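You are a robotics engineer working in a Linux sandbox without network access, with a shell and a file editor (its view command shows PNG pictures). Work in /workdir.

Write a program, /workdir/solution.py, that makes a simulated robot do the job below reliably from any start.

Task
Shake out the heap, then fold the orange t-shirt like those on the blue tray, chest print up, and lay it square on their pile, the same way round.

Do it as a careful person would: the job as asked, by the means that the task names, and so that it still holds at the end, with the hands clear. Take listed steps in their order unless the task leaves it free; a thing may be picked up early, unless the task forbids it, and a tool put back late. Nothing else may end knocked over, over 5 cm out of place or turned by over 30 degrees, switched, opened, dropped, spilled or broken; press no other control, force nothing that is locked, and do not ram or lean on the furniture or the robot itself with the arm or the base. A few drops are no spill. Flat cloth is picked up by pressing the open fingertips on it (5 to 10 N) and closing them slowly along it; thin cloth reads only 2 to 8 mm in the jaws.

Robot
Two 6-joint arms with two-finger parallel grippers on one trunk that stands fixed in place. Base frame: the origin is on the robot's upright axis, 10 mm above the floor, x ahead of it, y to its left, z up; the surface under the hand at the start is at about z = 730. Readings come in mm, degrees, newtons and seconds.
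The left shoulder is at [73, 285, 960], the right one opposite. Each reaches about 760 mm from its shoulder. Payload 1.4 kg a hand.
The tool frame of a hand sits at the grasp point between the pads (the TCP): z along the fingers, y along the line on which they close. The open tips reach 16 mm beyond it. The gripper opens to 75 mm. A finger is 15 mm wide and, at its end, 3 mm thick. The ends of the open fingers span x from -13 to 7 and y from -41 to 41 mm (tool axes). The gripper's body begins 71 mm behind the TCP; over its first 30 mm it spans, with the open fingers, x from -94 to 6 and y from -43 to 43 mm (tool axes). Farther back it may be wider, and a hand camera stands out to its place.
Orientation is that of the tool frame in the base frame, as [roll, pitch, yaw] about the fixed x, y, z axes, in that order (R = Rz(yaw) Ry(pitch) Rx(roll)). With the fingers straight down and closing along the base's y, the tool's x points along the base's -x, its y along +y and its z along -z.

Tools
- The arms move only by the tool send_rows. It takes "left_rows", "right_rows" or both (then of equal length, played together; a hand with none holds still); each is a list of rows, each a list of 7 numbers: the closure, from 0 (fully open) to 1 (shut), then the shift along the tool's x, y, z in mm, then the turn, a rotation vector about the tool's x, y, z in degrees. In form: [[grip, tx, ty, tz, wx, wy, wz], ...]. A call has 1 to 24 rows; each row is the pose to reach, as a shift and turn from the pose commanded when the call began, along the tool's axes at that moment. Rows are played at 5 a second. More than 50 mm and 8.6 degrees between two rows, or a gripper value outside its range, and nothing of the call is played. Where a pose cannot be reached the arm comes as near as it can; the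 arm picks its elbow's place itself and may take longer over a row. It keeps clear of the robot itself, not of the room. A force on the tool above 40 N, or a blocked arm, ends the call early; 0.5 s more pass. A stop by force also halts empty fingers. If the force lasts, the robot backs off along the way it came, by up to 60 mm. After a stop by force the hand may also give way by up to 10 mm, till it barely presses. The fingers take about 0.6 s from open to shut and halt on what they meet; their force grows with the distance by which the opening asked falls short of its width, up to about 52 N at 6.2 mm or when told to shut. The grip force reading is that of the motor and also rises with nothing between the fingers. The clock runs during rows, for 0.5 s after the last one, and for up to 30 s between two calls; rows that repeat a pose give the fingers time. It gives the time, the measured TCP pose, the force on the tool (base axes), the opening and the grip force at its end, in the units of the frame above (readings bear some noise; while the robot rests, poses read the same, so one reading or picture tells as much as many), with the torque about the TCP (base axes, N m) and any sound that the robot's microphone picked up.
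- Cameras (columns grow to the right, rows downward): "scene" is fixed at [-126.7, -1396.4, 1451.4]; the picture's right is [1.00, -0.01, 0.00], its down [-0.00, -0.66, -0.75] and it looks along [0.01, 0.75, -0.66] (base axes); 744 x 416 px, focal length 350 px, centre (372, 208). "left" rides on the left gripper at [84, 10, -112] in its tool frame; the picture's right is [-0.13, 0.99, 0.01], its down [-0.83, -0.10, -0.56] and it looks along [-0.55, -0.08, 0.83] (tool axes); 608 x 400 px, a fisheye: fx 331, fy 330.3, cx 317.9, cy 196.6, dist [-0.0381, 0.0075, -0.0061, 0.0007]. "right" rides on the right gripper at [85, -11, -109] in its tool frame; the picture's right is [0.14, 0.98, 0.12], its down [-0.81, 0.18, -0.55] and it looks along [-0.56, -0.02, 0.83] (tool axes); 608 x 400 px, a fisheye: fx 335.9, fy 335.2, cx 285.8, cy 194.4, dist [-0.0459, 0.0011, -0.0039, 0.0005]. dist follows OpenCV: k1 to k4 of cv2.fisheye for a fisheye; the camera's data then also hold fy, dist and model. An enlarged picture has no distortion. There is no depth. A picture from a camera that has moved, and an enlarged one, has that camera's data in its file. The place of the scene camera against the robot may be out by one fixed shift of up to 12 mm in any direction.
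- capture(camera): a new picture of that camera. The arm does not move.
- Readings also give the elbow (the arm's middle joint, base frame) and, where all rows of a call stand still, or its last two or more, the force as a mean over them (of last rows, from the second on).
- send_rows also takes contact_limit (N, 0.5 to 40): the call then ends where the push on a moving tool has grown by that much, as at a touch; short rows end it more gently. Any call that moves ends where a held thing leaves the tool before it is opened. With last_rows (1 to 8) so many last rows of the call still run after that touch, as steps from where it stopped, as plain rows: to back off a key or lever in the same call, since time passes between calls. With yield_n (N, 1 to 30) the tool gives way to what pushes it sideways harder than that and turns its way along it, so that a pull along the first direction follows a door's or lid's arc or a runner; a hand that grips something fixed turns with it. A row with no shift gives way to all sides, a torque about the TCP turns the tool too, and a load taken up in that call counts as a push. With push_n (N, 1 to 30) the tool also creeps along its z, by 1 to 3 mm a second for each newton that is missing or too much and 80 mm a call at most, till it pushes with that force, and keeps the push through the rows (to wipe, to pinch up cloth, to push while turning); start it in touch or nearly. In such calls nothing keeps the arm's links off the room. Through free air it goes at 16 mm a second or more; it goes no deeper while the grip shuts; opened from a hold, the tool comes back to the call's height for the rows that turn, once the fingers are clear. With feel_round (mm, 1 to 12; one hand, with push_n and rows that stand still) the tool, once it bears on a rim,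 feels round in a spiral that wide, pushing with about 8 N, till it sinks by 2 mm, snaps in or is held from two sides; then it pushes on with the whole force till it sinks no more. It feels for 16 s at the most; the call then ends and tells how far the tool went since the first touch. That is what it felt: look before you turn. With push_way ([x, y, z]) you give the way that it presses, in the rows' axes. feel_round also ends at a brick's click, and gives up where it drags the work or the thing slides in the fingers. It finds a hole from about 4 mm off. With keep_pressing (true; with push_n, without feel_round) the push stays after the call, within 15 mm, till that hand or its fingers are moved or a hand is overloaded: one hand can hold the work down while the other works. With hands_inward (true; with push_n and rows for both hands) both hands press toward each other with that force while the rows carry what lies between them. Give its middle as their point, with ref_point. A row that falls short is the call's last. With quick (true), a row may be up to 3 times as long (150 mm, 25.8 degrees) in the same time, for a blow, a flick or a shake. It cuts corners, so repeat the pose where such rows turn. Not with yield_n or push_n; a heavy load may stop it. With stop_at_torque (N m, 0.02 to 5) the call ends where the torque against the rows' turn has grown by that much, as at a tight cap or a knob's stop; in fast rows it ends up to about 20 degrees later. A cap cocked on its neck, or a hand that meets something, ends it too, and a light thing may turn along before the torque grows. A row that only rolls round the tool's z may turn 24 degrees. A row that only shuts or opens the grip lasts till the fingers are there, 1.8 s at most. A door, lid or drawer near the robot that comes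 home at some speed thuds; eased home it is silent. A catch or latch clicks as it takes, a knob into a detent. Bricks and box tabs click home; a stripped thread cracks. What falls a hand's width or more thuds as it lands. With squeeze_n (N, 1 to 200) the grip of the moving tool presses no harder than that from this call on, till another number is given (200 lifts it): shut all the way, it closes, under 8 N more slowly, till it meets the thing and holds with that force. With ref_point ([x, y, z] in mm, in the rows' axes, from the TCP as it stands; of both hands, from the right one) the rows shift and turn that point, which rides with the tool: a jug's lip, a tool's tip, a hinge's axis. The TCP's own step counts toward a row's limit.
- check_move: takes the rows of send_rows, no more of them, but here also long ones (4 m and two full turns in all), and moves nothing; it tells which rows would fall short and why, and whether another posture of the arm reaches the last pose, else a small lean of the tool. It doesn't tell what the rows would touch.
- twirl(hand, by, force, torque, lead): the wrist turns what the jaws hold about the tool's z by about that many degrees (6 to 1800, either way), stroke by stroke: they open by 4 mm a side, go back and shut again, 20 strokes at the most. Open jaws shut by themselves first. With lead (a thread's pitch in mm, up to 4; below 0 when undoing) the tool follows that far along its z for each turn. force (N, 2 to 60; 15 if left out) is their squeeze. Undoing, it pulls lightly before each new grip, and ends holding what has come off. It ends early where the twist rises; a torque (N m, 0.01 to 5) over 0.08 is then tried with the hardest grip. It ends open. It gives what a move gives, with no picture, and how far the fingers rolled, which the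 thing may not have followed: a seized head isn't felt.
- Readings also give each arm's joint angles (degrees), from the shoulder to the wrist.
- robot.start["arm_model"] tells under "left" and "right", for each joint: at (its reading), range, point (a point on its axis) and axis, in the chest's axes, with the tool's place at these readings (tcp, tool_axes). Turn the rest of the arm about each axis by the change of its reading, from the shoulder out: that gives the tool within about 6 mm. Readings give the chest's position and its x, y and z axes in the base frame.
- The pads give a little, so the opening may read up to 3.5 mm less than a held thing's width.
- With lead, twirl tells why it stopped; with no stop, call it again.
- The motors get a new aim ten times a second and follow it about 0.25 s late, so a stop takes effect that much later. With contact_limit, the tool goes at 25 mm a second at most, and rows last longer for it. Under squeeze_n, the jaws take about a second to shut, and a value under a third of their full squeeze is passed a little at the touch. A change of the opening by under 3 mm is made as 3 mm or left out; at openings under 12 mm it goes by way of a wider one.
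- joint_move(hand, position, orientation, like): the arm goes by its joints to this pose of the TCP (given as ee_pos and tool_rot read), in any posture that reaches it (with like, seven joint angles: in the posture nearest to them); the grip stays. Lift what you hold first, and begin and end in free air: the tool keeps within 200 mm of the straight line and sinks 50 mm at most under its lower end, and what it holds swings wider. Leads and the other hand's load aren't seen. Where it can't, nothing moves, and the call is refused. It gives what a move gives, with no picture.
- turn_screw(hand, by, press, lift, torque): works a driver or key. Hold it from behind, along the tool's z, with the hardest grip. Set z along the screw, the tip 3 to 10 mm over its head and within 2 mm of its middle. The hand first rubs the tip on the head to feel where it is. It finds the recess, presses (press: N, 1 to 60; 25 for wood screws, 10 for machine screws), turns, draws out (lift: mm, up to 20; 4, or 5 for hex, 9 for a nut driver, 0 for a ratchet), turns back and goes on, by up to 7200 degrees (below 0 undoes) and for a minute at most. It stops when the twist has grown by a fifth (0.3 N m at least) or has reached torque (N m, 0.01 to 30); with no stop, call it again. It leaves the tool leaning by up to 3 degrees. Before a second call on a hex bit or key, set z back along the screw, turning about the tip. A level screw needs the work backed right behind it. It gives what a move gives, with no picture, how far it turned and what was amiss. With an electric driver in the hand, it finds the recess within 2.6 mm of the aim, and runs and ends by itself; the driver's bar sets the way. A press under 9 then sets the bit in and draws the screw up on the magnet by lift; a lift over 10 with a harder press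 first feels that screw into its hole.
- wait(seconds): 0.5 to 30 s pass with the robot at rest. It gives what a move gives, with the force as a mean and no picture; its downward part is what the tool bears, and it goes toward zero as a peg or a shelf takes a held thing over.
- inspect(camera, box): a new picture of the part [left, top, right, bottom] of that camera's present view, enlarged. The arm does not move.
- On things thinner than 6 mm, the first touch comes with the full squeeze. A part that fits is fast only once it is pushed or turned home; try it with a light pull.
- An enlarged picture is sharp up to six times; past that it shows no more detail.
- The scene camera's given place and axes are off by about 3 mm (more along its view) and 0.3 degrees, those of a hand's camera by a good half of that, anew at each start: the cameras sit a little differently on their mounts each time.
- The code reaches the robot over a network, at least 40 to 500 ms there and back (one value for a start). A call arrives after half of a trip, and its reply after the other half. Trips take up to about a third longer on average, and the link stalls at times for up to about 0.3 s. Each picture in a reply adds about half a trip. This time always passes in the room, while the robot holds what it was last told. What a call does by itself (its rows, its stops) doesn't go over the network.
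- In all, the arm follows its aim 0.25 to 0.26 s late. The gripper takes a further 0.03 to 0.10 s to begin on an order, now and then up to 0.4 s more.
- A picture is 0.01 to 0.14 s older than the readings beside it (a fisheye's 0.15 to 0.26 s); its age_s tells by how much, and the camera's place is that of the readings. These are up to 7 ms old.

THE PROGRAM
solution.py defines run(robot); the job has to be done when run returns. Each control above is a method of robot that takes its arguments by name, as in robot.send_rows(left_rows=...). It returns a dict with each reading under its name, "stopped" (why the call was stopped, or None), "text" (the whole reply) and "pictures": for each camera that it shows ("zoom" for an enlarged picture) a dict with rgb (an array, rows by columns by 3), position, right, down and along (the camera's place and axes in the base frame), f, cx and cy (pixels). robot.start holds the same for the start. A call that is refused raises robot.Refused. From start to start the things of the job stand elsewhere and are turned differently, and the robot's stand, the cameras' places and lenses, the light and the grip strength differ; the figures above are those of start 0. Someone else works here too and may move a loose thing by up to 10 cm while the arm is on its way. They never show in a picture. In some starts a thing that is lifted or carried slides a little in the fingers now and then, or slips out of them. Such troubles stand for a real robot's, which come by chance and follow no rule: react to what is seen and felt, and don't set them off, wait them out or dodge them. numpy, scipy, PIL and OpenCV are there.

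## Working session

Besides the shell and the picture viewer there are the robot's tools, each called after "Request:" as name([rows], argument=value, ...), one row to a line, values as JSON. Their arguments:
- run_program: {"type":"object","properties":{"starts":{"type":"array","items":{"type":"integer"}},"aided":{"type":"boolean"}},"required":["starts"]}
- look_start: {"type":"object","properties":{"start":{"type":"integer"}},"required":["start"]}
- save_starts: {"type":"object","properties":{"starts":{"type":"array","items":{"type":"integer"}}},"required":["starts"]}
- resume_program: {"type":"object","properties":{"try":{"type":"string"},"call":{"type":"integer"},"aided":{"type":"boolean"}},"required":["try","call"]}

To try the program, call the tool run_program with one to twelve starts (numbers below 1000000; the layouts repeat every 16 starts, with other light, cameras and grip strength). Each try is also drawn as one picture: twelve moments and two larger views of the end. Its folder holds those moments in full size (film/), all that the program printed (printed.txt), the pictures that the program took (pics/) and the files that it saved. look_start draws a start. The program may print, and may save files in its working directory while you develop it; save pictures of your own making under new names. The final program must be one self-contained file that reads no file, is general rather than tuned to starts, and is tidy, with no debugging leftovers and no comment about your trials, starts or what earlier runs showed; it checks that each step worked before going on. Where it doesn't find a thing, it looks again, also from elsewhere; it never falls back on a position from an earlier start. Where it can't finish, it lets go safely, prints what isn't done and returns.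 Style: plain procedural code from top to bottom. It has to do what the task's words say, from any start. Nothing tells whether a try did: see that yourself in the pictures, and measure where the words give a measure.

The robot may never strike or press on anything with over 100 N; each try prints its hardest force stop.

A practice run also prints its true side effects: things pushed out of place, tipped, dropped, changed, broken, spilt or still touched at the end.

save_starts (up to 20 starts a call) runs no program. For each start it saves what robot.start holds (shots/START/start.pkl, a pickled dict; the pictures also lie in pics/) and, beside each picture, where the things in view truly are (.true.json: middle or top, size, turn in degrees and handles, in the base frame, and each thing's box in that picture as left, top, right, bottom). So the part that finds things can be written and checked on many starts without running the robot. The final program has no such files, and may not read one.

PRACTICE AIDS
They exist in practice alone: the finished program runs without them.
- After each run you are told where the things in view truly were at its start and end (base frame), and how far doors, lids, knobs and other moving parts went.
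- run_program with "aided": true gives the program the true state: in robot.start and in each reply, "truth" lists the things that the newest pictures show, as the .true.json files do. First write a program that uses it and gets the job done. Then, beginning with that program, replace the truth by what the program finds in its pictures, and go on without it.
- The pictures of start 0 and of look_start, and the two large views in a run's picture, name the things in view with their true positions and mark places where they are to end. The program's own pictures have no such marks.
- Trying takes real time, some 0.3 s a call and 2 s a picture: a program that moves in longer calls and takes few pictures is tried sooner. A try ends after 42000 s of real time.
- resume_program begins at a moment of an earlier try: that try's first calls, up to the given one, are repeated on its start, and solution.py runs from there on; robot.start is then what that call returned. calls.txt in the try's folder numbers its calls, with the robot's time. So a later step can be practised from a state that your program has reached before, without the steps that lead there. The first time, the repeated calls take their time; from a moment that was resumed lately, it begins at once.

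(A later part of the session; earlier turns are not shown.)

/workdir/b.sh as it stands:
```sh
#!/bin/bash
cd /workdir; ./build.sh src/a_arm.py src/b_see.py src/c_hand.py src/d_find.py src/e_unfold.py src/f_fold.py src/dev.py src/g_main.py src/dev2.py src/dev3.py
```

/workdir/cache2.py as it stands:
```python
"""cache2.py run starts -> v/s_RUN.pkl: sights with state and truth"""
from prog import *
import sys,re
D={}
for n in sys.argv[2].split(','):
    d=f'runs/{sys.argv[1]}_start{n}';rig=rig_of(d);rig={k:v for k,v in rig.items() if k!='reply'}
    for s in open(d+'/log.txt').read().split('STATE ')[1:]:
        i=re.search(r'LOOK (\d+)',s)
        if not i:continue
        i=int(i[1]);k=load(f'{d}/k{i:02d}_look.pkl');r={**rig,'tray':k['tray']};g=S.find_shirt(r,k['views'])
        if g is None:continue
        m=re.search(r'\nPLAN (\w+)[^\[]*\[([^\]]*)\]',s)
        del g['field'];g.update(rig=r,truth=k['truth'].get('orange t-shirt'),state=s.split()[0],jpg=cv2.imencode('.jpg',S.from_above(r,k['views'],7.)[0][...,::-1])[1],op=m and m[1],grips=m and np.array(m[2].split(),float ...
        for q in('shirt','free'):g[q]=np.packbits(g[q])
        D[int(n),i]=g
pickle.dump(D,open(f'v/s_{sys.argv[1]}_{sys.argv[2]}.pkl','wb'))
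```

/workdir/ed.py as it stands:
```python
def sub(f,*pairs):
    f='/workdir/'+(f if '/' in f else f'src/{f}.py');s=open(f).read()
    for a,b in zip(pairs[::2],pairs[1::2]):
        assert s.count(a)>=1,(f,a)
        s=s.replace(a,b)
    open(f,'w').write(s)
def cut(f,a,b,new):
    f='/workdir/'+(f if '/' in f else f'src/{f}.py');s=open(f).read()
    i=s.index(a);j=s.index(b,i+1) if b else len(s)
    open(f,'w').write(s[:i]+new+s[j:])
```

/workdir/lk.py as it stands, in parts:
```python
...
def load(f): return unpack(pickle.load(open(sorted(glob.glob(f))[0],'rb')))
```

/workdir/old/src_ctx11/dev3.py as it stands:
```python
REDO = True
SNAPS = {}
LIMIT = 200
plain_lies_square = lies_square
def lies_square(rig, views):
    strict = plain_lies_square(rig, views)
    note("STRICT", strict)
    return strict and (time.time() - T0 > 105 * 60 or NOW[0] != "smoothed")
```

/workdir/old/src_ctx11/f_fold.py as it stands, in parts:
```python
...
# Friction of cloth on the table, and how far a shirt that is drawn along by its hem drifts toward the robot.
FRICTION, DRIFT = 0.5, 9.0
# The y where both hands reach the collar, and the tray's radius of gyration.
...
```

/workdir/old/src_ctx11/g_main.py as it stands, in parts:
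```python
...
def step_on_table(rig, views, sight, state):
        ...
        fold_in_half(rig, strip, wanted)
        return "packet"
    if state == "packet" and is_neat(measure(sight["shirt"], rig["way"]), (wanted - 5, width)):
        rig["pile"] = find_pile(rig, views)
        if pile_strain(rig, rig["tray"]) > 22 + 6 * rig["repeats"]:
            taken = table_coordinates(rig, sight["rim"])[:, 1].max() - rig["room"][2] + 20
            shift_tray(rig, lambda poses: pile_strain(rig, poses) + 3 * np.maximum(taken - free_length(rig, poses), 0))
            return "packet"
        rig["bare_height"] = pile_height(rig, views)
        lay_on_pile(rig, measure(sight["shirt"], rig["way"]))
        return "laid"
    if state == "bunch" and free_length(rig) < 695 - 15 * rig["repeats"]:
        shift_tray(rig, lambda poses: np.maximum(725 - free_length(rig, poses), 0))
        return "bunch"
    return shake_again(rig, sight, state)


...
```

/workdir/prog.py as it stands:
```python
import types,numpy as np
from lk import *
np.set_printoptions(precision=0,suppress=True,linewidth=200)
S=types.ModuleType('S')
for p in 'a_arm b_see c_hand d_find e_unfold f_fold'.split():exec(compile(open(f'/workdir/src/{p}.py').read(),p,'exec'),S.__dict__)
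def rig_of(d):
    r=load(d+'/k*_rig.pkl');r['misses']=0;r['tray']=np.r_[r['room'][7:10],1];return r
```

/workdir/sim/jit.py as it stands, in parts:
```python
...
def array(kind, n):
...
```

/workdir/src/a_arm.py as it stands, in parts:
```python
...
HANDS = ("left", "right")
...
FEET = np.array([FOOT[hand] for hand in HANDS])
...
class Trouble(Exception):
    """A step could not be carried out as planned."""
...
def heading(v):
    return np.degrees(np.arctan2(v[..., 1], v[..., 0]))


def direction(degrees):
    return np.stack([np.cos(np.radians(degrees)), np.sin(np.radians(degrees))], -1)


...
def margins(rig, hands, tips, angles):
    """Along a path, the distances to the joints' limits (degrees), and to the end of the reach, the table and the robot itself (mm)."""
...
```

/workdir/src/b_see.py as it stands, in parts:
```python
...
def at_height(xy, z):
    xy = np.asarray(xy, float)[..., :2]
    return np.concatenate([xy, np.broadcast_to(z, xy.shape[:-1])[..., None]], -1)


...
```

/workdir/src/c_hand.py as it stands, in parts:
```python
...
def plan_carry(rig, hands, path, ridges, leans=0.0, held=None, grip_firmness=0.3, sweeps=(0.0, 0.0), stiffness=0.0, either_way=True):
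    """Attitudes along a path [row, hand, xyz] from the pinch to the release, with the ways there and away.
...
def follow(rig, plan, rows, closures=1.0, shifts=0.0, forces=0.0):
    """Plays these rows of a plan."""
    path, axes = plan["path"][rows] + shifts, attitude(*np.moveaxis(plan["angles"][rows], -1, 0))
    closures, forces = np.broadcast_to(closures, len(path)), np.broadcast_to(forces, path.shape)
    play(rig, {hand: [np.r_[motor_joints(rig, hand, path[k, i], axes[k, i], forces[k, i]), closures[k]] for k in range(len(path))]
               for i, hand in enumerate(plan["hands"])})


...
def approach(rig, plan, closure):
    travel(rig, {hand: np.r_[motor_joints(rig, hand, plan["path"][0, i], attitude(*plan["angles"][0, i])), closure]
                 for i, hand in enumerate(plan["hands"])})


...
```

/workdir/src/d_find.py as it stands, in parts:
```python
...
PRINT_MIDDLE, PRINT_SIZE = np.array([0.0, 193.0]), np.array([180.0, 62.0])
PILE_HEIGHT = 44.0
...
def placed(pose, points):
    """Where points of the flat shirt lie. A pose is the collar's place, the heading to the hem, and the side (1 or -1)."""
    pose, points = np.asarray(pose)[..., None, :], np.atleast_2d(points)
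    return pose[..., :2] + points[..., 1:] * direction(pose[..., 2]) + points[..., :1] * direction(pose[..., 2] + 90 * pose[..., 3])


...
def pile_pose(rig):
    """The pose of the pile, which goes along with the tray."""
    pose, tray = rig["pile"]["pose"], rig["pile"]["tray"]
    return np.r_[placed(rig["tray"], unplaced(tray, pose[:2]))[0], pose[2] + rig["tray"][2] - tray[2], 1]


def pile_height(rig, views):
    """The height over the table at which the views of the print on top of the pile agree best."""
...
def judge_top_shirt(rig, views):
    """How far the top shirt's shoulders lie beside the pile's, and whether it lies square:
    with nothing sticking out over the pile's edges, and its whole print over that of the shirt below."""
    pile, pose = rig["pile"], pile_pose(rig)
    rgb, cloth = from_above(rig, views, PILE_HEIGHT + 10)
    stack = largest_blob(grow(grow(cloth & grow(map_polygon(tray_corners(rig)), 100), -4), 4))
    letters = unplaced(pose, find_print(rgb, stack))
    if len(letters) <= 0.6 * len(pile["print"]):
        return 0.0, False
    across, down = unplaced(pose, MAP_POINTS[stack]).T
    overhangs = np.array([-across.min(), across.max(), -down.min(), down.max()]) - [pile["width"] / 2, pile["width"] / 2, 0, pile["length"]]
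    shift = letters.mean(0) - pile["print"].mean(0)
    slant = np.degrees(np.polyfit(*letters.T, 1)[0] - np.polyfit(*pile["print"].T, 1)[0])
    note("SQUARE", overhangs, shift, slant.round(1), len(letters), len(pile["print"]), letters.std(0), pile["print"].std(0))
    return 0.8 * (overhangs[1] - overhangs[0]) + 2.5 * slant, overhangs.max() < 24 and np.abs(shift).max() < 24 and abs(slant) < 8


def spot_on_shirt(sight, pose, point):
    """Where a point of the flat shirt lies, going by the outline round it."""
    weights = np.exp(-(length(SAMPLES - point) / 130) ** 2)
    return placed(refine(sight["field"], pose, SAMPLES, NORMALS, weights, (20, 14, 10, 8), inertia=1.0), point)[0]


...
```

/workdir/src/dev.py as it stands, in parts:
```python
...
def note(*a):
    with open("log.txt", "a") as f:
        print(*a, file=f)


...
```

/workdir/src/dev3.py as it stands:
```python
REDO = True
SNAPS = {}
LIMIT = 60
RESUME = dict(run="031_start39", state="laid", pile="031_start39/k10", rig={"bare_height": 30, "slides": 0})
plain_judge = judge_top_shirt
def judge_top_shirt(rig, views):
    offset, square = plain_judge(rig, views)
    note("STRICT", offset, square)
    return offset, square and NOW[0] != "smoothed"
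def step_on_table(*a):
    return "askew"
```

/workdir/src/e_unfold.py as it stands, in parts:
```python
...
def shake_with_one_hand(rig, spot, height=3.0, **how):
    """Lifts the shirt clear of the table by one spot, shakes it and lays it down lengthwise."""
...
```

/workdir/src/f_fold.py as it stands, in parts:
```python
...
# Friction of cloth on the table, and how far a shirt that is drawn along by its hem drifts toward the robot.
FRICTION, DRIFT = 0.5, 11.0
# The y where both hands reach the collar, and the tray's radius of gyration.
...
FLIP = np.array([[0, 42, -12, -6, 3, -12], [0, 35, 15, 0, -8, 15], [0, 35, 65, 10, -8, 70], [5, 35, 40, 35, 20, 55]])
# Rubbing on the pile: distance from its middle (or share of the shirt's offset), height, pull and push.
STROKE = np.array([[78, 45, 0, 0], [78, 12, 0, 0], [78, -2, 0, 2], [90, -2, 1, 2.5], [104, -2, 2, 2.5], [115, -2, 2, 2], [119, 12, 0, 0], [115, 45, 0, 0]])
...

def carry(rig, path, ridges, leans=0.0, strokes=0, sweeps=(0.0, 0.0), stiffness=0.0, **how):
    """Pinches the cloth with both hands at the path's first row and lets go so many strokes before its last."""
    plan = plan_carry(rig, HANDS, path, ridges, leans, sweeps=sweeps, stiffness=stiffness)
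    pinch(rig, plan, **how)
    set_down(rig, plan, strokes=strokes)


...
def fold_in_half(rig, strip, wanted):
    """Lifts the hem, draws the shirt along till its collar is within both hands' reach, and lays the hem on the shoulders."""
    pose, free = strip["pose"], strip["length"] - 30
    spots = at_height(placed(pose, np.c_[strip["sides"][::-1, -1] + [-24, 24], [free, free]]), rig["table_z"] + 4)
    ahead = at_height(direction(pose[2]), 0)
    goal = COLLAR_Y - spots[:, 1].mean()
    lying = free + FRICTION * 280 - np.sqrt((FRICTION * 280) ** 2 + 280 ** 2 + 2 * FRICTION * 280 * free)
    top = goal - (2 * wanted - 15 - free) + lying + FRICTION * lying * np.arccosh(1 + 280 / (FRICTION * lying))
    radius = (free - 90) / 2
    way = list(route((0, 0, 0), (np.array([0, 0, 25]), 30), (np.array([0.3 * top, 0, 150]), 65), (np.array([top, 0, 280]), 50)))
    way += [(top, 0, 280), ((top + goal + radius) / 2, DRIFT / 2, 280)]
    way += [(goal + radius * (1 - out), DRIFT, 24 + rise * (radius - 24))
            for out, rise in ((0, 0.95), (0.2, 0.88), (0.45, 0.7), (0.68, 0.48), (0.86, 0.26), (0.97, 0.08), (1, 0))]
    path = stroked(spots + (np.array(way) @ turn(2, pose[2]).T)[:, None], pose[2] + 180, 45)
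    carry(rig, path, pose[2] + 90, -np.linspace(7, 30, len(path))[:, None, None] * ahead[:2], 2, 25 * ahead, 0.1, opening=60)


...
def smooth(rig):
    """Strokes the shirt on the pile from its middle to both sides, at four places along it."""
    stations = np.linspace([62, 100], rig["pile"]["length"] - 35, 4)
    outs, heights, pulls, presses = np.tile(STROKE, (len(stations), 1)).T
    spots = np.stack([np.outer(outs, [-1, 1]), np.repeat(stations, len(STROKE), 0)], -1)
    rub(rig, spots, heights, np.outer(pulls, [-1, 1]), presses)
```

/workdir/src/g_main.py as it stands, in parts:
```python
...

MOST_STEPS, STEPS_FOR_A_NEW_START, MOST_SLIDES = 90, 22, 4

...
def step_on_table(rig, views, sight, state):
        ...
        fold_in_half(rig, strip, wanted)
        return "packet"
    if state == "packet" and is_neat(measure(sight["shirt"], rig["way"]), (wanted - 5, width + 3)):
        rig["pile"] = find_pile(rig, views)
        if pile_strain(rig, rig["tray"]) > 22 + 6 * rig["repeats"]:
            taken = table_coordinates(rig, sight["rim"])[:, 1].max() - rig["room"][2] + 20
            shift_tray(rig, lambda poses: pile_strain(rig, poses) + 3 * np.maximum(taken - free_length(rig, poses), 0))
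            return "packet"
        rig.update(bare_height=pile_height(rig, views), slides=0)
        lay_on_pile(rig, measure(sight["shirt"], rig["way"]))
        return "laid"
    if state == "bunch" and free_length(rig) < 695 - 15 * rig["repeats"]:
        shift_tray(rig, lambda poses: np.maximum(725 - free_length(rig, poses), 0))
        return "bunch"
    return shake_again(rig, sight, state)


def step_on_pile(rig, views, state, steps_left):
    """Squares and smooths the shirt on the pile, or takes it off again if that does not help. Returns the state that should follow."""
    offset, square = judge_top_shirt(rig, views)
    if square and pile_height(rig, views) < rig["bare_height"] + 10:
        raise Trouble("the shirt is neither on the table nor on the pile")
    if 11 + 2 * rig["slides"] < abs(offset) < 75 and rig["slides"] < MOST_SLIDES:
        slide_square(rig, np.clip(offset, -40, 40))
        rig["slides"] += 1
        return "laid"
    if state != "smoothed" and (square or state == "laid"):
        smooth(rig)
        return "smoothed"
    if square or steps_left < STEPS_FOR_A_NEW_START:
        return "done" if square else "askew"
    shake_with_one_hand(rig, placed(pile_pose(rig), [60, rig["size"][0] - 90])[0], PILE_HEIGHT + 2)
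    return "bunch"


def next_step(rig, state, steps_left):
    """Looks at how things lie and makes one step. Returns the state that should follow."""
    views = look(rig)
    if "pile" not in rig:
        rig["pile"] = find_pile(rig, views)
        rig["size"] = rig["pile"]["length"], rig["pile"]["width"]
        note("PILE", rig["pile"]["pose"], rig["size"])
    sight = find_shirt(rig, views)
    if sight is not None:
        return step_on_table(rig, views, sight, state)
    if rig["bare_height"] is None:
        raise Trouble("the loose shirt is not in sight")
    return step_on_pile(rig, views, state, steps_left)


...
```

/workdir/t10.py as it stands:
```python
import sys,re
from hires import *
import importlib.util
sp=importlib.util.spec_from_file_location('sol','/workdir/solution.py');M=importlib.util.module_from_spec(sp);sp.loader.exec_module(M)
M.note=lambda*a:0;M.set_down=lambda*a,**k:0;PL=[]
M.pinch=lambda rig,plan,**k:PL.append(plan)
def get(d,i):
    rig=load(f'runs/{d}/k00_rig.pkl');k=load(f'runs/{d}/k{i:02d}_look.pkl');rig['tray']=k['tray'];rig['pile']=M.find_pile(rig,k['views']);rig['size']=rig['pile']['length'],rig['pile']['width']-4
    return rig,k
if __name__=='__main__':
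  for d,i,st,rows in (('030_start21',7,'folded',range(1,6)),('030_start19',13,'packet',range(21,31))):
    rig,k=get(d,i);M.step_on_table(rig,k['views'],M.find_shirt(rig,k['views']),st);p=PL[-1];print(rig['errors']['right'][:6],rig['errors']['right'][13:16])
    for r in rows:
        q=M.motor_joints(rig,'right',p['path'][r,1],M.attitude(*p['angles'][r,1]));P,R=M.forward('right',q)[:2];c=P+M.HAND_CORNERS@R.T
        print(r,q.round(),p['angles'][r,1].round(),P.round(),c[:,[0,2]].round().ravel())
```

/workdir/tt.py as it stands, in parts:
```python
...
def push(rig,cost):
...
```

View /workdir/v/m.jpg

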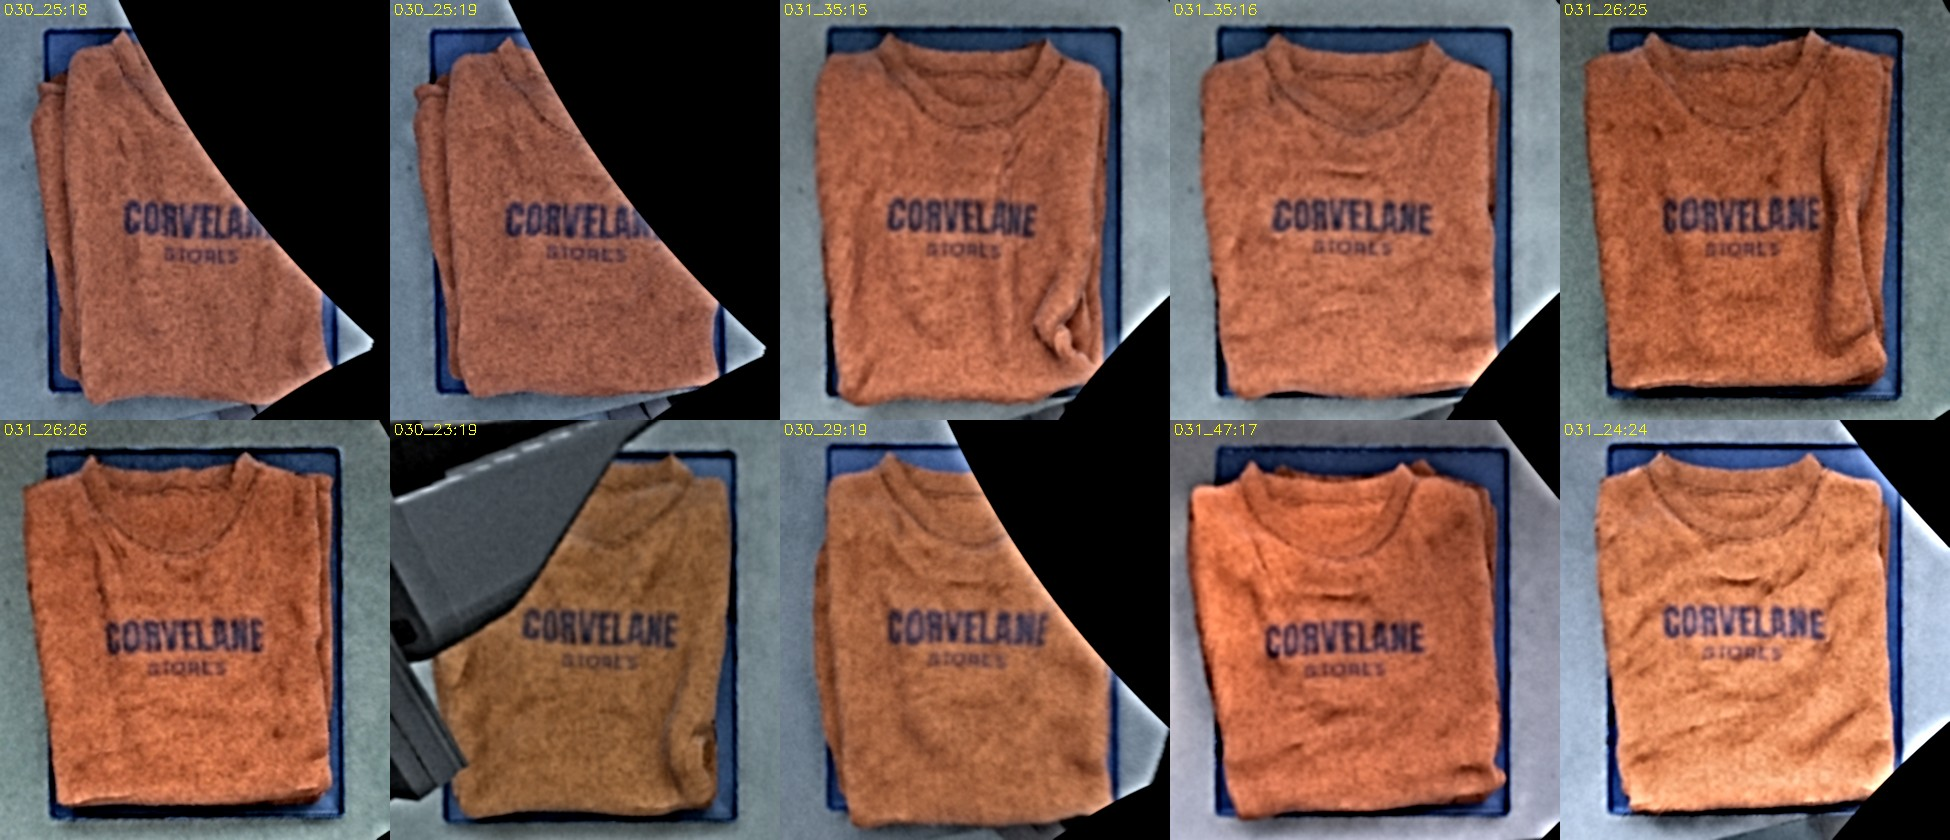

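```bash
cd /workdir && export OMP_NUM_THREADS=1 && cat > e1.py <<'E'
from ed import *
sub('f_fold','0.5, 11.0','0.5, 9.0','[9, -5]','[10, -4]','2 * wanted - 15','2 * wanted - 8')
cut('f_fold','# Rubbing on the pile','\n\ndef carry','''# A smoothing stroke on the pile: distance from its middle, height, outward pull and push.
STROKE = np.array([[78, 45, 0, 0], [78, 12, 0, 0], [78, -2, 0, 2], [90, -2, 1, 2.5], [104, -2, 2, 2.5], [115, -2, 2, 2], [119, 12, 0, 0], [115, 45, 0, 0]])
''')
cut('f_fold','def rub',None,'''def smooth(rig, offset):
    """Strokes the shirt, whose shoulders lie so far beside the pile's, from its middle to both sides, at four places along it."""
    pose, stations = pile_pose(rig), np.linspace([62, 100], rig["pile"]["length"] - 35, 4)
    out, height, pull, press = np.tile(STROKE, (len(stations), 1)).T
    down = np.repeat(stations, len(STROKE), 0)
    spots = np.stack([np.outer(out, [-1, 1]) + np.clip(offset, -25, 20) * (1 - down / 400), down], -1)
    outward = direction(pose[2] + np.array([-90, 90]))
    path = at_height(placed(pose, spots), rig["table_z"] + PILE_HEIGHT + height[:, None])
    plan = plan_carry(rig, HANDS, path, heading(path - FEET), -25 * outward, grip_firmness=0.06)
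    approach(rig, plan, 1)
    follow(rig, plan, slice(1, None), forces=np.pad(at_height(pull[:, None, None] * outward, -press[:, None]), [(3, 4), (0, 0), (0, 0)]))
''')
sub('d_find','''    """How far the top shirt's shoulders lie beside the pile's, and whether it lies square:
    with nothing sticking out over the pile's edges, and its whole print over that of the shirt below."""''',
'''    """How far the top shirt's shoulders lie beside the pile's, and the most by which its edges, print or collar are off those below."""''',
'return 0.0, False','return 0.0, np.inf')
cut('d_find','    return 0.8 * (overhangs','\n\n\ndef spot_on','''    offset = 0.8 * (overhangs[1] - overhangs[0]) + 140 * slant
    return offset, max(*overhangs, *np.abs(shift), 1.2 * abs(offset), abs(shift[0] + PRINT_MIDDLE[1] * slant))''')
sub('d_find','''slant = np.degrees(np.polyfit(*letters.T, 1)[0] - np.polyfit(*pile["print"].T, 1)[0])''','''slant = np.polyfit(*letters.T, 1)[0] - np.polyfit(*pile["print"].T, 1)[0]''','slant.round(1)','np.degrees(slant).round(1)')
sub('g_main','''        rig.update(bare_height=pile_height(rig, views), slides=0)
''','''        rig["bare_height"] = pile_height(rig, views)
''',', MOST_SLIDES = 90, 22, 4',' = 90, 25')
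cut('g_main','def step_on_pile','def next_step','''def step_on_pile(rig, views, state, steps_left):
    """Smooths the shirt on the pile, and takes it off again if it does not lie square. Returns the state that should follow."""
    offset, error = judge_top_shirt(rig, views)
    note("JUDGE", offset, error)
    if state == "laid":
        smooth(rig, offset)
        return "smoothed"
    if error < 32 - 10 * steps_left / MOST_STEPS:
        if pile_height(rig, views) < rig["bare_height"] + 10:
            raise Trouble("the shirt is neither on the table nor on the pile")
        return "done" if state == "smoothed" else "laid"
    if steps_left < STEPS_FOR_A_NEW_START:
        return "askew"
    shake_with_one_hand(rig, placed(pile_pose(rig), [60, rig["size"][0] - 90])[0], PILE_HEIGHT + 2)
    return "bunch"


''')
open('src/dev3.py','w').write('REDO = True\nSNAPS = {}\nLIMIT = 235\n')
E
python e1.py; ./b.sh; sed -n 1,200p sim/dry.py | tail -32; python - <<'E'
import sys;sys.path.insert(0,'/workdir')
from t10 import *
M.approach=lambda*a:0
M.follow=lambda rig,plan,rows,**k:print(M.margins(rig,M.HANDS,plan['path'],plan['angles']).min().round(),end=' ')
for n,i in((39,10),(33,15),(38,26),(27,22),(24,22)):
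  rig,k=get(f'031_start{n}',i);k=load(f'runs/031_start{n}/k{i+1}_look.pkl');rig['tray']=k['tray'];rig.update(bare_height=30)
  print(M.judge_top_shirt(rig,k['views']),M.step_on_pile(rig,k['views'],'laid',50),M.smooth(rig,20),M.smooth(rig,0))
E
```

```text
"""the built solution.py on the local bot, from a flat shirt; catches slips of the dev wrappers"""
from bot import *
os.makedirs('/tmp/dry'+sys.argv[2]+'',exist_ok=True);os.chdir('/tmp/dry'+sys.argv[2]+'');os.system('rm -f /tmp/dry'+sys.argv[2]+'/*')
S=types.ModuleType('S');exec(compile(open('/workdir/solution.py').read(),'solution.py','exec'),S.__dict__)
b=Bot(int(sys.argv[1]));r0=b.rig(S);c=S.on_table(r0,330,(r0['room'][2]+S.left_end(r0))/2);b.flat(c[0],c[1],r0['table_yaw']-90,1)
S.survey=lambda rig:rig.update({k:r0[k] for k in ('errors','room','table','tray','table_z','table_yaw','aim')})
S.HALF_OUTLINE[-2:,1]=645;S.SAMPLES,S.NORMALS,S.EDGES=S.outline_samples(S.HALF_OUTLINE);S.HEM_GRIP[1]=S.FAR_GRIPS[1,1]=625
S.pile_strain=lambda *a:0;S.MOST_STEPS=int(sys.argv[3]);S.FAR_TOLERANCE=99;S.is_neat=lambda *a:True
getattr(S,'plain_job',S.job).__defaults__=(sys.argv[2],);S.run(b)
9.0 8.0 8.0 (np.float64(-31.56503343802457), np.float64(37.87804012562948)) smoothed None None
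8.0 9.0 8.0 (np.float64(-20.6040423789008), np.float64(27.607555151214243)) smoothed None None
8.0 8.0 8.0 (np.float64(-47.70302222479349), np.float64(57.24362666975219)) smoothed None None
8.0 8.0 8.0 (np.float64(-26.63633797478117), np.float64(34.33483522125914)) smoothed None None
8.0 8.0 8.0 (np.float64(-2.0497661952171273), np.float64(14.404196492627307)) smoothed None None
```

```bash
cd /workdir/sim && export OMP_NUM_THREADS=1 && sed -i 's/S.HALF_OUTLINE\[-2:,1\]=645;/S.HALF_OUTLINE[-2:,1]=645;S.HEM_CORNER[:,1]-=35;/' dry.py && (time timeout 560 python dry.py 1 spread 9) 2>&1 | tail -8; grep -E "STATE|FIT|FAR|TROUBLE|JUDGE|PLAN lift" /tmp/dryspread/log.txt | cut -c1-170
```

```text
Not done: the shirt is not folded and laid on the pile.

real	1m8.736s
user	1m7.386s
sys	0m1.220s
STATE spread None calls 2
FIT 7.2 [ 607.5 -526.8   91.1    1. ] [ 642.7 -506.3   94.4    1. ] True 862 True
PLAN lift_and_stretch 17 9.0 11 62 [ 440.3  104.9  739.   467.9 -467.2  739. ] [87.7 -5.2 -0.  89.7 -3.6 -0. ] [ 318.5  126.4 1364.   368.1 -509.5 1319. ] [ 88.8 -17.9 -6
STATE folded None calls 21
FAR [ 600.3 -517.2   86.5    1. ] True [169.2 160.9] 13.262156169556079 0
FIT 7.3 [ 600.3 -517.2   86.5    1. ] [ 635.1 -507.7   89.5    1. ] True 0 False
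PLAN lift_and_stretch 17 9.0 11 62 [ 442.   119.5  739.   408.  -420.   739. ] [87.4 -4.  -0.  88.9 -2.4 -0. ] [ 319.6  112.8 1364.   367.  -495.9 1319. ] [ 88.2 -18.3 -6
STATE spread None calls 40
FIT 7.1 [ 522.3 -501.7   80.     1. ] [ 535.7 -507.1   81.     1. ] True 846 True
PLAN lift_and_stretch 17 9.0 11 62 [ 479.4  135.5  739.   393.  -420.6  739. ] [81.  -2.6 -0.  81.2 -2.3 -0. ] [ 318.8  122.5 1364.   367.8 -505.7 1319. ] [ 88.  -16.3 -6
STATE folded None calls 59
FAR [ 621.8 -515.1   85.9    1. ] True [145.6  71.8] 8.678237297683012 0
FIT 6.5 [ 621.8 -515.1   85.9    1. ] [ 666.2 -509.5   89.6    1. ] True 0 False
PLAN lift_and_stretch 17 9.0 11 62 [ 496.   109.7  739.   468.  -404.   739. ] [88.1 -3.8 -0.  89.5 -2.2 -0. ] [ 319.6  112.8 1364.   367.  -495.9 1319. ] [ 88.  -18.4 -6
STATE spread None calls 77
FIT 7.3 [ 602.  -520.2   84.7    1. ] [ 630.4 -516.1   87.     1. ] True 750 True
PLAN lift_and_stretch 17 9.0 11 62 [ 508.4  116.3  739.   467.2 -447.   739. ] [85.1 -2.9 -0.  85.3 -2.4 -0. ] [ 318.8  122.5 1364.   367.8 -505.7 1319. ] [ 88.4 -16.8 -6
STATE folded None calls 96
FAR [ 638.6 -506.3   88.6    1. ] False [132.2 143.2] 56.01244992025458 0
FIT 5.9 [ 638.6 -506.3   88.6    1. ] [ 654.6 -502.2   89.8    1. ] False 0 False
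STATE reversed None calls 113
STATE bunch None calls 130
STATE bunch None calls 147
```

Request:
run_program(starts=[30,32,34,36,40,41,42,43,44,46,49,51], aided=true)

```text
start 30: the program ran to its end; ended at 434 s after 298 calls; force stops 0; side effects: none; picture: runs/033_start30/film.png
truly, at the start (base frame, mm): orange t-shirt middle [407.0, -334.0, 788.0], its own corners (two of the hem, then the upper outer ends) [[433.0, -441.0, 759.0], [405.0, -335.0, 751.0], [466.0, -229.0, 751.0], [357.0, -420.0, 751.0]], the middle of its top edge [444.0, -218.0, 771.0], 13% lying open; folded orange t-shirt middle [523.0, 366.0, 782.0]; folded orange t-shirt middle [517.0, 361.0, 763.0]; shirt tray middle [523.0, 362.0, 756.0], turned -98.0 degrees
truly, at the end (base frame, mm): orange t-shirt middle [485.0, 367.0, 797.0], its own corners (two of the hem, then the upper outer ends) [[651.0, 488.0, 795.0], [639.0, 322.0, 802.0], [543.0, 408.0, 800.0], [546.0, 337.0, 803.0]], the middle of its top edge [644.0, 357.0, 796.0], 28% lying open; folded orange t-shirt middle [518.0, 366.0, 778.0]; folded orange t-shirt middle [512.0, 360.0, 762.0]; shirt tray middle [518.0, 362.0, 756.0], turned -95.0 degrees
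The shirt is folded and lies on the pile.

start 32: the program ran to its end; ended at 755 s after 405 calls; force stops 0; side effects: none; picture: runs/033_start32/film.png
truly, at the start (base frame, mm): orange t-shirt middle [479.0, -250.0, 769.0], its own corners (two of the hem, then the upper outer ends) [[434.0, -151.0, 739.0], [470.0, -196.0, 732.0], [372.0, -171.0, 738.0], [547.0, -155.0, 731.0]], the middle of its top edge [469.0, -351.0, 735.0], 13% lying open
truly, at the end (base frame, mm): orange t-shirt middle [475.0, 433.0, 778.0], its own corners (two of the hem, then the upper outer ends) [[612.0, 508.0, 771.0], [605.0, 363.0, 777.0], [562.0, 425.0, 783.0], [556.0, 400.0, 776.0]], the middle of its top edge [651.0, 432.0, 774.0], 29% lying open; folded orange t-shirt middle [493.0, 438.0, 759.0]
The shirt is folded and lies on the pile.

start 34: the program ran to its end; ended at 244 s after 170 calls; force stops 0; side effects: shirt on the floor; picture: runs/033_start34/film.png
truly, at the start (base frame, mm): orange t-shirt middle [443.0, -206.0, 769.0], its own corners (two of the hem, then the upper outer ends) [[455.0, -157.0, 747.0], [428.0, -265.0, 750.0], [264.0, -199.0, 738.0], [533.0, -177.0, 738.0]], the middle of its top edge [370.0, -287.0, 739.0], 17% lying open; folded orange t-shirt middle [454.0, 377.0, 769.0]; folded orange t-shirt middle [447.0, 373.0, 750.0]; shirt tray middle [453.0, 373.0, 743.0], turned -101.0 degrees
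truly, at the end (base frame, mm): orange t-shirt middle [168.0, -427.0, 26.0], its own corners (two of the hem, then the upper outer ends) [[323.0, -424.0, 25.0], [265.0, -552.0, -1.0], [-57.0, -493.0, 6.0], [251.0, -430.0, 53.0]], the middle of its top edge [58.0, -464.0, 34.0], 18% lying open; folded orange t-shirt middle [454.0, 377.0, 769.0]; folded orange t-shirt middle [447.0, 373.0, 750.0]; shirt tray middle [453.0, 373.0, 743.0], turned -101.0 degrees
Trying again: the fingers caught nothing
Trying again: the loose shirt is not in sight
Trying again: the loose shirt is not in sight
Trying again: the loose shirt is not in sight
Trying again: the loose shirt is not in sight
Trying again: the loose shirt is not in sight
Trying again: the loose shirt is not in sight
Not done: the shirt is not folded and laid on the pile.

start 36: the program ran to its end; ended at 2163 s after 1283 calls; force stops 0; side effects: none; picture: runs/033_start36/film.png
truly, at the start (base frame, mm): orange t-shirt middle [502.0, -322.0, 776.0], its own corners (two of the hem, then the upper outer ends) [[457.0, -378.0, 735.0], [474.0, -330.0, 735.0], [590.0, -371.0, 740.0], [442.0, -410.0, 735.0]], the middle of its top edge [418.0, -236.0, 737.0], 13% lying open
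truly, at the end (base frame, mm): orange t-shirt middle [478.0, 376.0, 779.0], its own corners (two of the hem, then the upper outer ends) [[612.0, 504.0, 772.0], [624.0, 295.0, 772.0], [555.0, 408.0, 786.0], [554.0, 347.0, 775.0]], the middle of its top edge [665.0, 400.0, 776.0], 30% lying open; folded orange t-shirt middle [497.0, 372.0, 761.0]; folded orange t-shirt middle [492.0, 366.0, 745.0]
Not done: the shirt is on the pile, but not smooth and square on it.

start 40: the program ran to its end; ended at 2111 s after 1271 calls; force stops 0; side effects: none; picture: runs/033_start40/film.png
truly, at the start (base frame, mm): orange t-shirt middle [465.0, -265.0, 773.0], its own corners (two of the hem, then the upper outer ends) [[511.0, -357.0, 734.0], [525.0, -306.0, 744.0], [573.0, -355.0, 739.0], [400.0, -364.0, 733.0]], the middle of its top edge [483.0, -170.0, 736.0], 13% lying open; folded orange t-shirt middle [447.0, 369.0, 764.0]; folded orange t-shirt middle [442.0, 362.0, 745.0]; shirt tray middle [447.0, 364.0, 738.0], turned -85.0 degrees
truly, at the end (base frame, mm): orange t-shirt middle [411.0, 381.0, 778.0], its own corners (two of the hem, then the upper outer ends) [[526.0, 492.0, 765.0], [564.0, 312.0, 772.0], [479.0, 448.0, 783.0], [467.0, 351.0, 776.0]], the middle of its top edge [592.0, 415.0, 775.0], 29% lying open; folded orange t-shirt middle [433.0, 375.0, 760.0]; folded orange t-shirt middle [429.0, 369.0, 744.0]; shirt tray middle [435.0, 369.0, 738.0], turned -85.0 degrees
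Trying again: a move ended early (it fell short)
The shirt is folded and lies on the pile.

start 41: the program ran to its end; ended at 1310 s after 754 calls; force stops 0; side effects: none; picture: runs/033_start41/film.png
truly, at the start (base frame, mm): orange t-shirt middle [453.0, -256.0, 781.0], its own corners (two of the hem, then the upper outer ends) [[406.0, -385.0, 736.0], [435.0, -336.0, 736.0], [514.0, -352.0, 736.0], [457.0, -337.0, 757.0]], the middle of its top edge [470.0, -202.0, 767.0], 14% lying open; folded orange t-shirt middle [522.0, 402.0, 767.0]; folded orange t-shirt middle [517.0, 396.0, 748.0]; shirt tray middle [522.0, 398.0, 740.0], turned -90.0 degrees
truly, at the end (base frame, mm): orange t-shirt middle [481.0, 418.0, 781.0], its own corners (two of the hem, then the upper outer ends) [[641.0, 542.0, 772.0], [630.0, 345.0, 776.0], [548.0, 479.0, 784.0], [546.0, 361.0, 779.0]], the middle of its top edge [659.0, 420.0, 778.0], 28% lying open; folded orange t-shirt middle [505.0, 416.0, 762.0]
Trying again: cloth is caught in a hand
The shirt is folded and lies on the pile.

start 42: the program ran to its end; ended at 2950 s after 1510 calls; force stops 0; side effects: none; picture: runs/033_start42/film.png
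truly, at the start (base frame, mm): orange t-shirt middle [410.0, -319.0, 791.0], its own corners (two of the hem, then the upper outer ends) [[483.0, -234.0, 751.0], [462.0, -268.0, 751.0], [361.0, -225.0, 761.0], [386.0, -263.0, 761.0]], the middle of its top edge [366.0, -309.0, 792.0], 13% lying open; folded orange t-shirt middle [495.0, 345.0, 781.0]; folded orange t-shirt middle [488.0, 341.0, 762.0]; shirt tray middle [494.0, 341.0, 755.0], turned -106.0 degrees
truly, at the end (base frame, mm): orange t-shirt middle [479.0, 366.0, 795.0], its own corners (two of the hem, then the upper outer ends) [[629.0, 419.0, 782.0], [544.0, 203.0, 791.0], [540.0, 250.0, 785.0], [549.0, 361.0, 797.0]], the middle of its top edge [665.0, 342.0, 792.0], 30% lying open; folded orange t-shirt middle [497.0, 352.0, 777.0]; folded orange t-shirt middle [491.0, 347.0, 761.0]
Trying again: the hands cannot go the way that is needed
The shirt is folded and lies on the pile.

start 43: the program ran to its end; ended at 598 s after 300 calls; force stops 0; side effects: none; picture: runs/033_start43/film.png
truly, at the start (base frame, mm): orange t-shirt middle [439.0, -345.0, 770.0], its own corners (two of the hem, then the upper outer ends) [[451.0, -225.0, 744.0], [483.0, -333.0, 736.0], [353.0, -290.0, 741.0], [543.0, -267.0, 736.0]], the middle of its top edge [456.0, -506.0, 741.0], 15% lying open
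truly, at the end (base frame, mm): orange t-shirt middle [498.0, 359.0, 782.0], its own corners (two of the hem, then the upper outer ends) [[626.0, 490.0, 771.0], [650.0, 314.0, 777.0], [561.0, 394.0, 787.0], [576.0, 338.0, 781.0]], the middle of its top edge [676.0, 385.0, 778.0], 27% lying open; folded orange t-shirt middle [525.0, 357.0, 763.0]
The shirt is folded and lies on the pile.

start 44: the program ran to its end; ended at 1106 s after 699 calls; force stops 0; side effects: none; picture: runs/033_start44/film.png
truly, at the start (base frame, mm): orange t-shirt middle [416.0, -268.0, 781.0], its own corners (two of the hem, then the upper outer ends) [[477.0, -374.0, 754.0], [411.0, -278.0, 746.0], [537.0, -254.0, 787.0], [375.0, -372.0, 746.0]], the middle of its top edge [450.0, -162.0, 748.0], 14% lying open; folded orange t-shirt middle [532.0, 365.0, 777.0]; folded orange t-shirt middle [525.0, 360.0, 758.0]; shirt tray middle [531.0, 360.0, 751.0], turned -105.0 degrees
truly, at the end (base frame, mm): orange t-shirt middle [523.0, 379.0, 791.0], its own corners (two of the hem, then the upper outer ends) [[695.0, 460.0, 782.0], [653.0, 262.0, 793.0], [607.0, 403.0, 792.0], [580.0, 344.0, 790.0]], the middle of its top edge [693.0, 355.0, 788.0], 28% lying open; folded orange t-shirt middle [541.0, 369.0, 772.0]; folded orange t-shirt middle [534.0, 364.0, 756.0]
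Trying again: cloth is caught in a hand
Trying again: cloth is caught in a hand
Trying again: cloth is caught in a hand
Trying again: cloth is caught in a hand
The shirt is folded and lies on the pile.

start 46: the program ran to its end; ended at 1239 s after 645 calls; force stops 0; side effects: none; picture: runs/033_start46/film.png
truly, at the start (base frame, mm): orange t-shirt middle [407.0, -334.0, 788.0], its own corners (two of the hem, then the upper outer ends) [[433.0, -441.0, 759.0], [405.0, -335.0, 751.0], [466.0, -229.0, 751.0], [357.0, -420.0, 751.0]], the middle of its top edge [444.0, -218.0, 771.0], 13% lying open; folded orange t-shirt middle [523.0, 366.0, 782.0]; folded orange t-shirt middle [517.0, 361.0, 763.0]; shirt tray middle [523.0, 362.0, 756.0], turned -98.0 degrees
truly, at the end (base frame, mm): orange t-shirt middle [487.0, 386.0, 796.0], its own corners (two of the hem, then the upper outer ends) [[640.0, 469.0, 787.0], [617.0, 267.0, 791.0], [586.0, 393.0, 802.0], [554.0, 337.0, 793.0]], the middle of its top edge [666.0, 396.0, 794.0], 29% lying open; folded orange t-shirt middle [512.0, 373.0, 778.0]; folded orange t-shirt middle [506.0, 368.0, 762.0]; shirt tray middle [513.0, 369.0, 756.0], turned -96.0 degrees
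The shirt is folded and lies on the pile.

start 49: the program ran to its end; ended at 649 s after 390 calls; force stops 0; side effects: none; picture: runs/033_start49/film.png
truly, at the start (base frame, mm): orange t-shirt middle [434.0, -290.0, 774.0], its own corners (two of the hem, then the upper outer ends) [[516.0, -186.0, 735.0], [496.0, -222.0, 735.0], [382.0, -182.0, 739.0], [437.0, -193.0, 735.0]], the middle of its top edge [401.0, -361.0, 760.0], 15% lying open
truly, at the end (base frame, mm): orange t-shirt middle [489.0, 348.0, 782.0], its own corners (two of the hem, then the upper outer ends) [[605.0, 492.0, 776.0], [655.0, 328.0, 783.0], [527.0, 414.0, 783.0], [567.0, 369.0, 781.0]], the middle of its top edge [656.0, 406.0, 779.0], 28% lying open; folded orange t-shirt middle [513.0, 348.0, 762.0]; folded orange t-shirt middle [510.0, 340.0, 746.0]; shirt tray middle [516.0, 343.0, 740.0], turned -72.0 degrees
Trying again: a move ended early (stopped in row 8 (right hand): the held thing left the tool; the commanded pose is now the measured one)
The shirt is folded and lies on the pile.

start 51: the program ran to its end; ended at 2564 s after 1250 calls; force stops 0; side effects: none; picture: runs/033_start51/film.png
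truly, at the start (base frame, mm): orange t-shirt middle [482.0, -255.0, 774.0], its own corners (two of the hem, then the upper outer ends) [[535.0, -164.0, 733.0], [521.0, -200.0, 733.0], [372.0, -214.0, 733.0], [468.0, -172.0, 732.0]], the middle of its top edge [465.0, -318.0, 756.0], 13% lying open; folded orange t-shirt middle [478.0, 383.0, 763.0]
truly, at the end (base frame, mm): orange t-shirt middle [428.0, 365.0, 778.0], its own corners (two of the hem, then the upper outer ends) [[540.0, 509.0, 767.0], [572.0, 345.0, 773.0], [478.0, 435.0, 783.0], [502.0, 384.0, 778.0]], the middle of its top edge [609.0, 404.0, 777.0], 30% lying open; folded orange t-shirt middle [462.0, 367.0, 759.0]; folded orange t-shirt middle [458.0, 361.0, 743.0]
Trying again: a move ended early (it fell short)
Trying again: the fingers caught nothing
The shirt is folded and lies on the pile.
```

```bash
cd /workdir && export OMP_NUM_THREADS=1 && cat > sq.py <<'E'
import sys,re,glob
for d in sorted(glob.glob(f'runs/{sys.argv[1]}_start*')):
    log=open(d+'/log.txt').read();o=''
    for s in log.split('STATE ')[1:]:
        st=s.split()[0];i=re.search(r'LOOK (\d+)',s)
        o+={'folded':'F','strip':'t','smoothed':'M','laid':'L'}.get(st,st[0])
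        if st in('folded','smoothed','packet') and i:o+=i[1]
        m=re.search(r'FAR \[[^\]]*\] (\w+) \[([^\]]*)\] (\d+)',s)
        if m:o+='(%s%s)'%('' if m[1]=='True' else '~',','.join('%d'%float(x) for x in m[2].split()))
        m=re.search(r'JUDGE (\S+) (\S+)',s)
        if m:o+='(%.0f,%.0f)'%(float(m[1]),float(m[2]))
        if 'push_tray' in s:o+='>'
        if 'TROUBLE' in s:o+='!'+(i[1] if i else '')
        o+=' '
    print(d[5:],re.findall(r'w\d+/(\d+)',log)[-1],o)
E
python sq.py 033; python cache2.py 033 2>&1 | tail -2
```

```text
033_start30 2787 h b s b s s s F8(137,147) t t p11> p12 L(-11,25) M14(2,23)> 
033_start32 3954 h b b s b s b s b b b s s F14(136,136) t t p17> p18 L(-11,19) M20(-0,21)> 
033_start34 888 h b!2 b!3 h!4 h!5 h!6 h!7 h!8 
033_start36 10477 h b b s b s b s s F10(129,136) t t p13> p14 L(-23,32) M16(-10,31) b> b b b b s b s b b s b s s F31(135,147) t t p34> p35 L(-18,29) M37(-3,31) b> b b s b s b s s F47(121,127) t t p50> p51 L(-29,38) M53(-23,33) b> b b b b s s s s F63(133,140) t t p66> p67 L(-32,38) M69(-18,31)> 
033_start40 10845 h b s b s b s b b s b s s s F15(146,135) t t p18> p19 L(-26,32) M21(-11,28) b> b b s b s s s s b s s s b s s s b s s b s s s s b s s s s b s s s b s b s s s F62(133,139) t t p65> p66!66 p67(-20,24) L(-21,25) M69(-11,23)> 
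033_start41 6424 h b b b b s s b s b s s s F14(136,128) t t p17> p18> p19 L! L(-4,12) M21(6,32) b> b b s b s s s s s F32(138,132) t t p35> p36 L(-8,16) M38(-2,22)> 
033_start42 12081 h b s b s b s s s F10(129,128) t t p13> p14 L(-22,33) M16(-12,32) b> b b b b s b b b b s b s!29 s s s F33(124,142) t t p36> p37 L(-29,35) M39(-10,38) b> b b s b s s b s b s b s s F54(140,228) s s b s b b b s b s b s b b s b b s b s s s s F78(142,151) t t p81> p82 L(-22,28) M84(-19,29)> 
033_start43 2873 h b b s s s F7(128,132) t t p10> p11 L(-15,20) M13(-1,21)> 
033_start44 5432 h b! h b s! h b s s F8(135,153) t t p11> p12 L(10,48) M14(15,61) b> b b s s s F21(129,133) t t! h b s s F27(135,131) t t p30> p31 L! L(-10,15) M33(-5,21)> 
033_start46 5661 h b s b s b s b b s b s F13(129,144) t t p16> p17 L(-31,37) M19(-23,33) b b s b s s s F27(109,137) s F29(131,142) t t p32 L(-27,33) M34(-17,23)> 
033_start49 3579 h b s b s b!6 b b b s s F12(130,145) t t p15> p16 L(-7,14) M18(-7,21)> 
033_start51 10692 h b b s b b s b s s s s F13(137,135) t t p16> p17 L(-40,51) M19(-34,55) b> b b s s s F26(136,146) t t p29> p30> p31!31 p32(-23,31) b> b b s s s s b s b b b s b s b s b b s!52 s b b s s s F59(142,139) t t p62> p63 L(-19,31) M65(-14,27)> 
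             ~~~~~~~~^^^
IndexError: list index out of range
```

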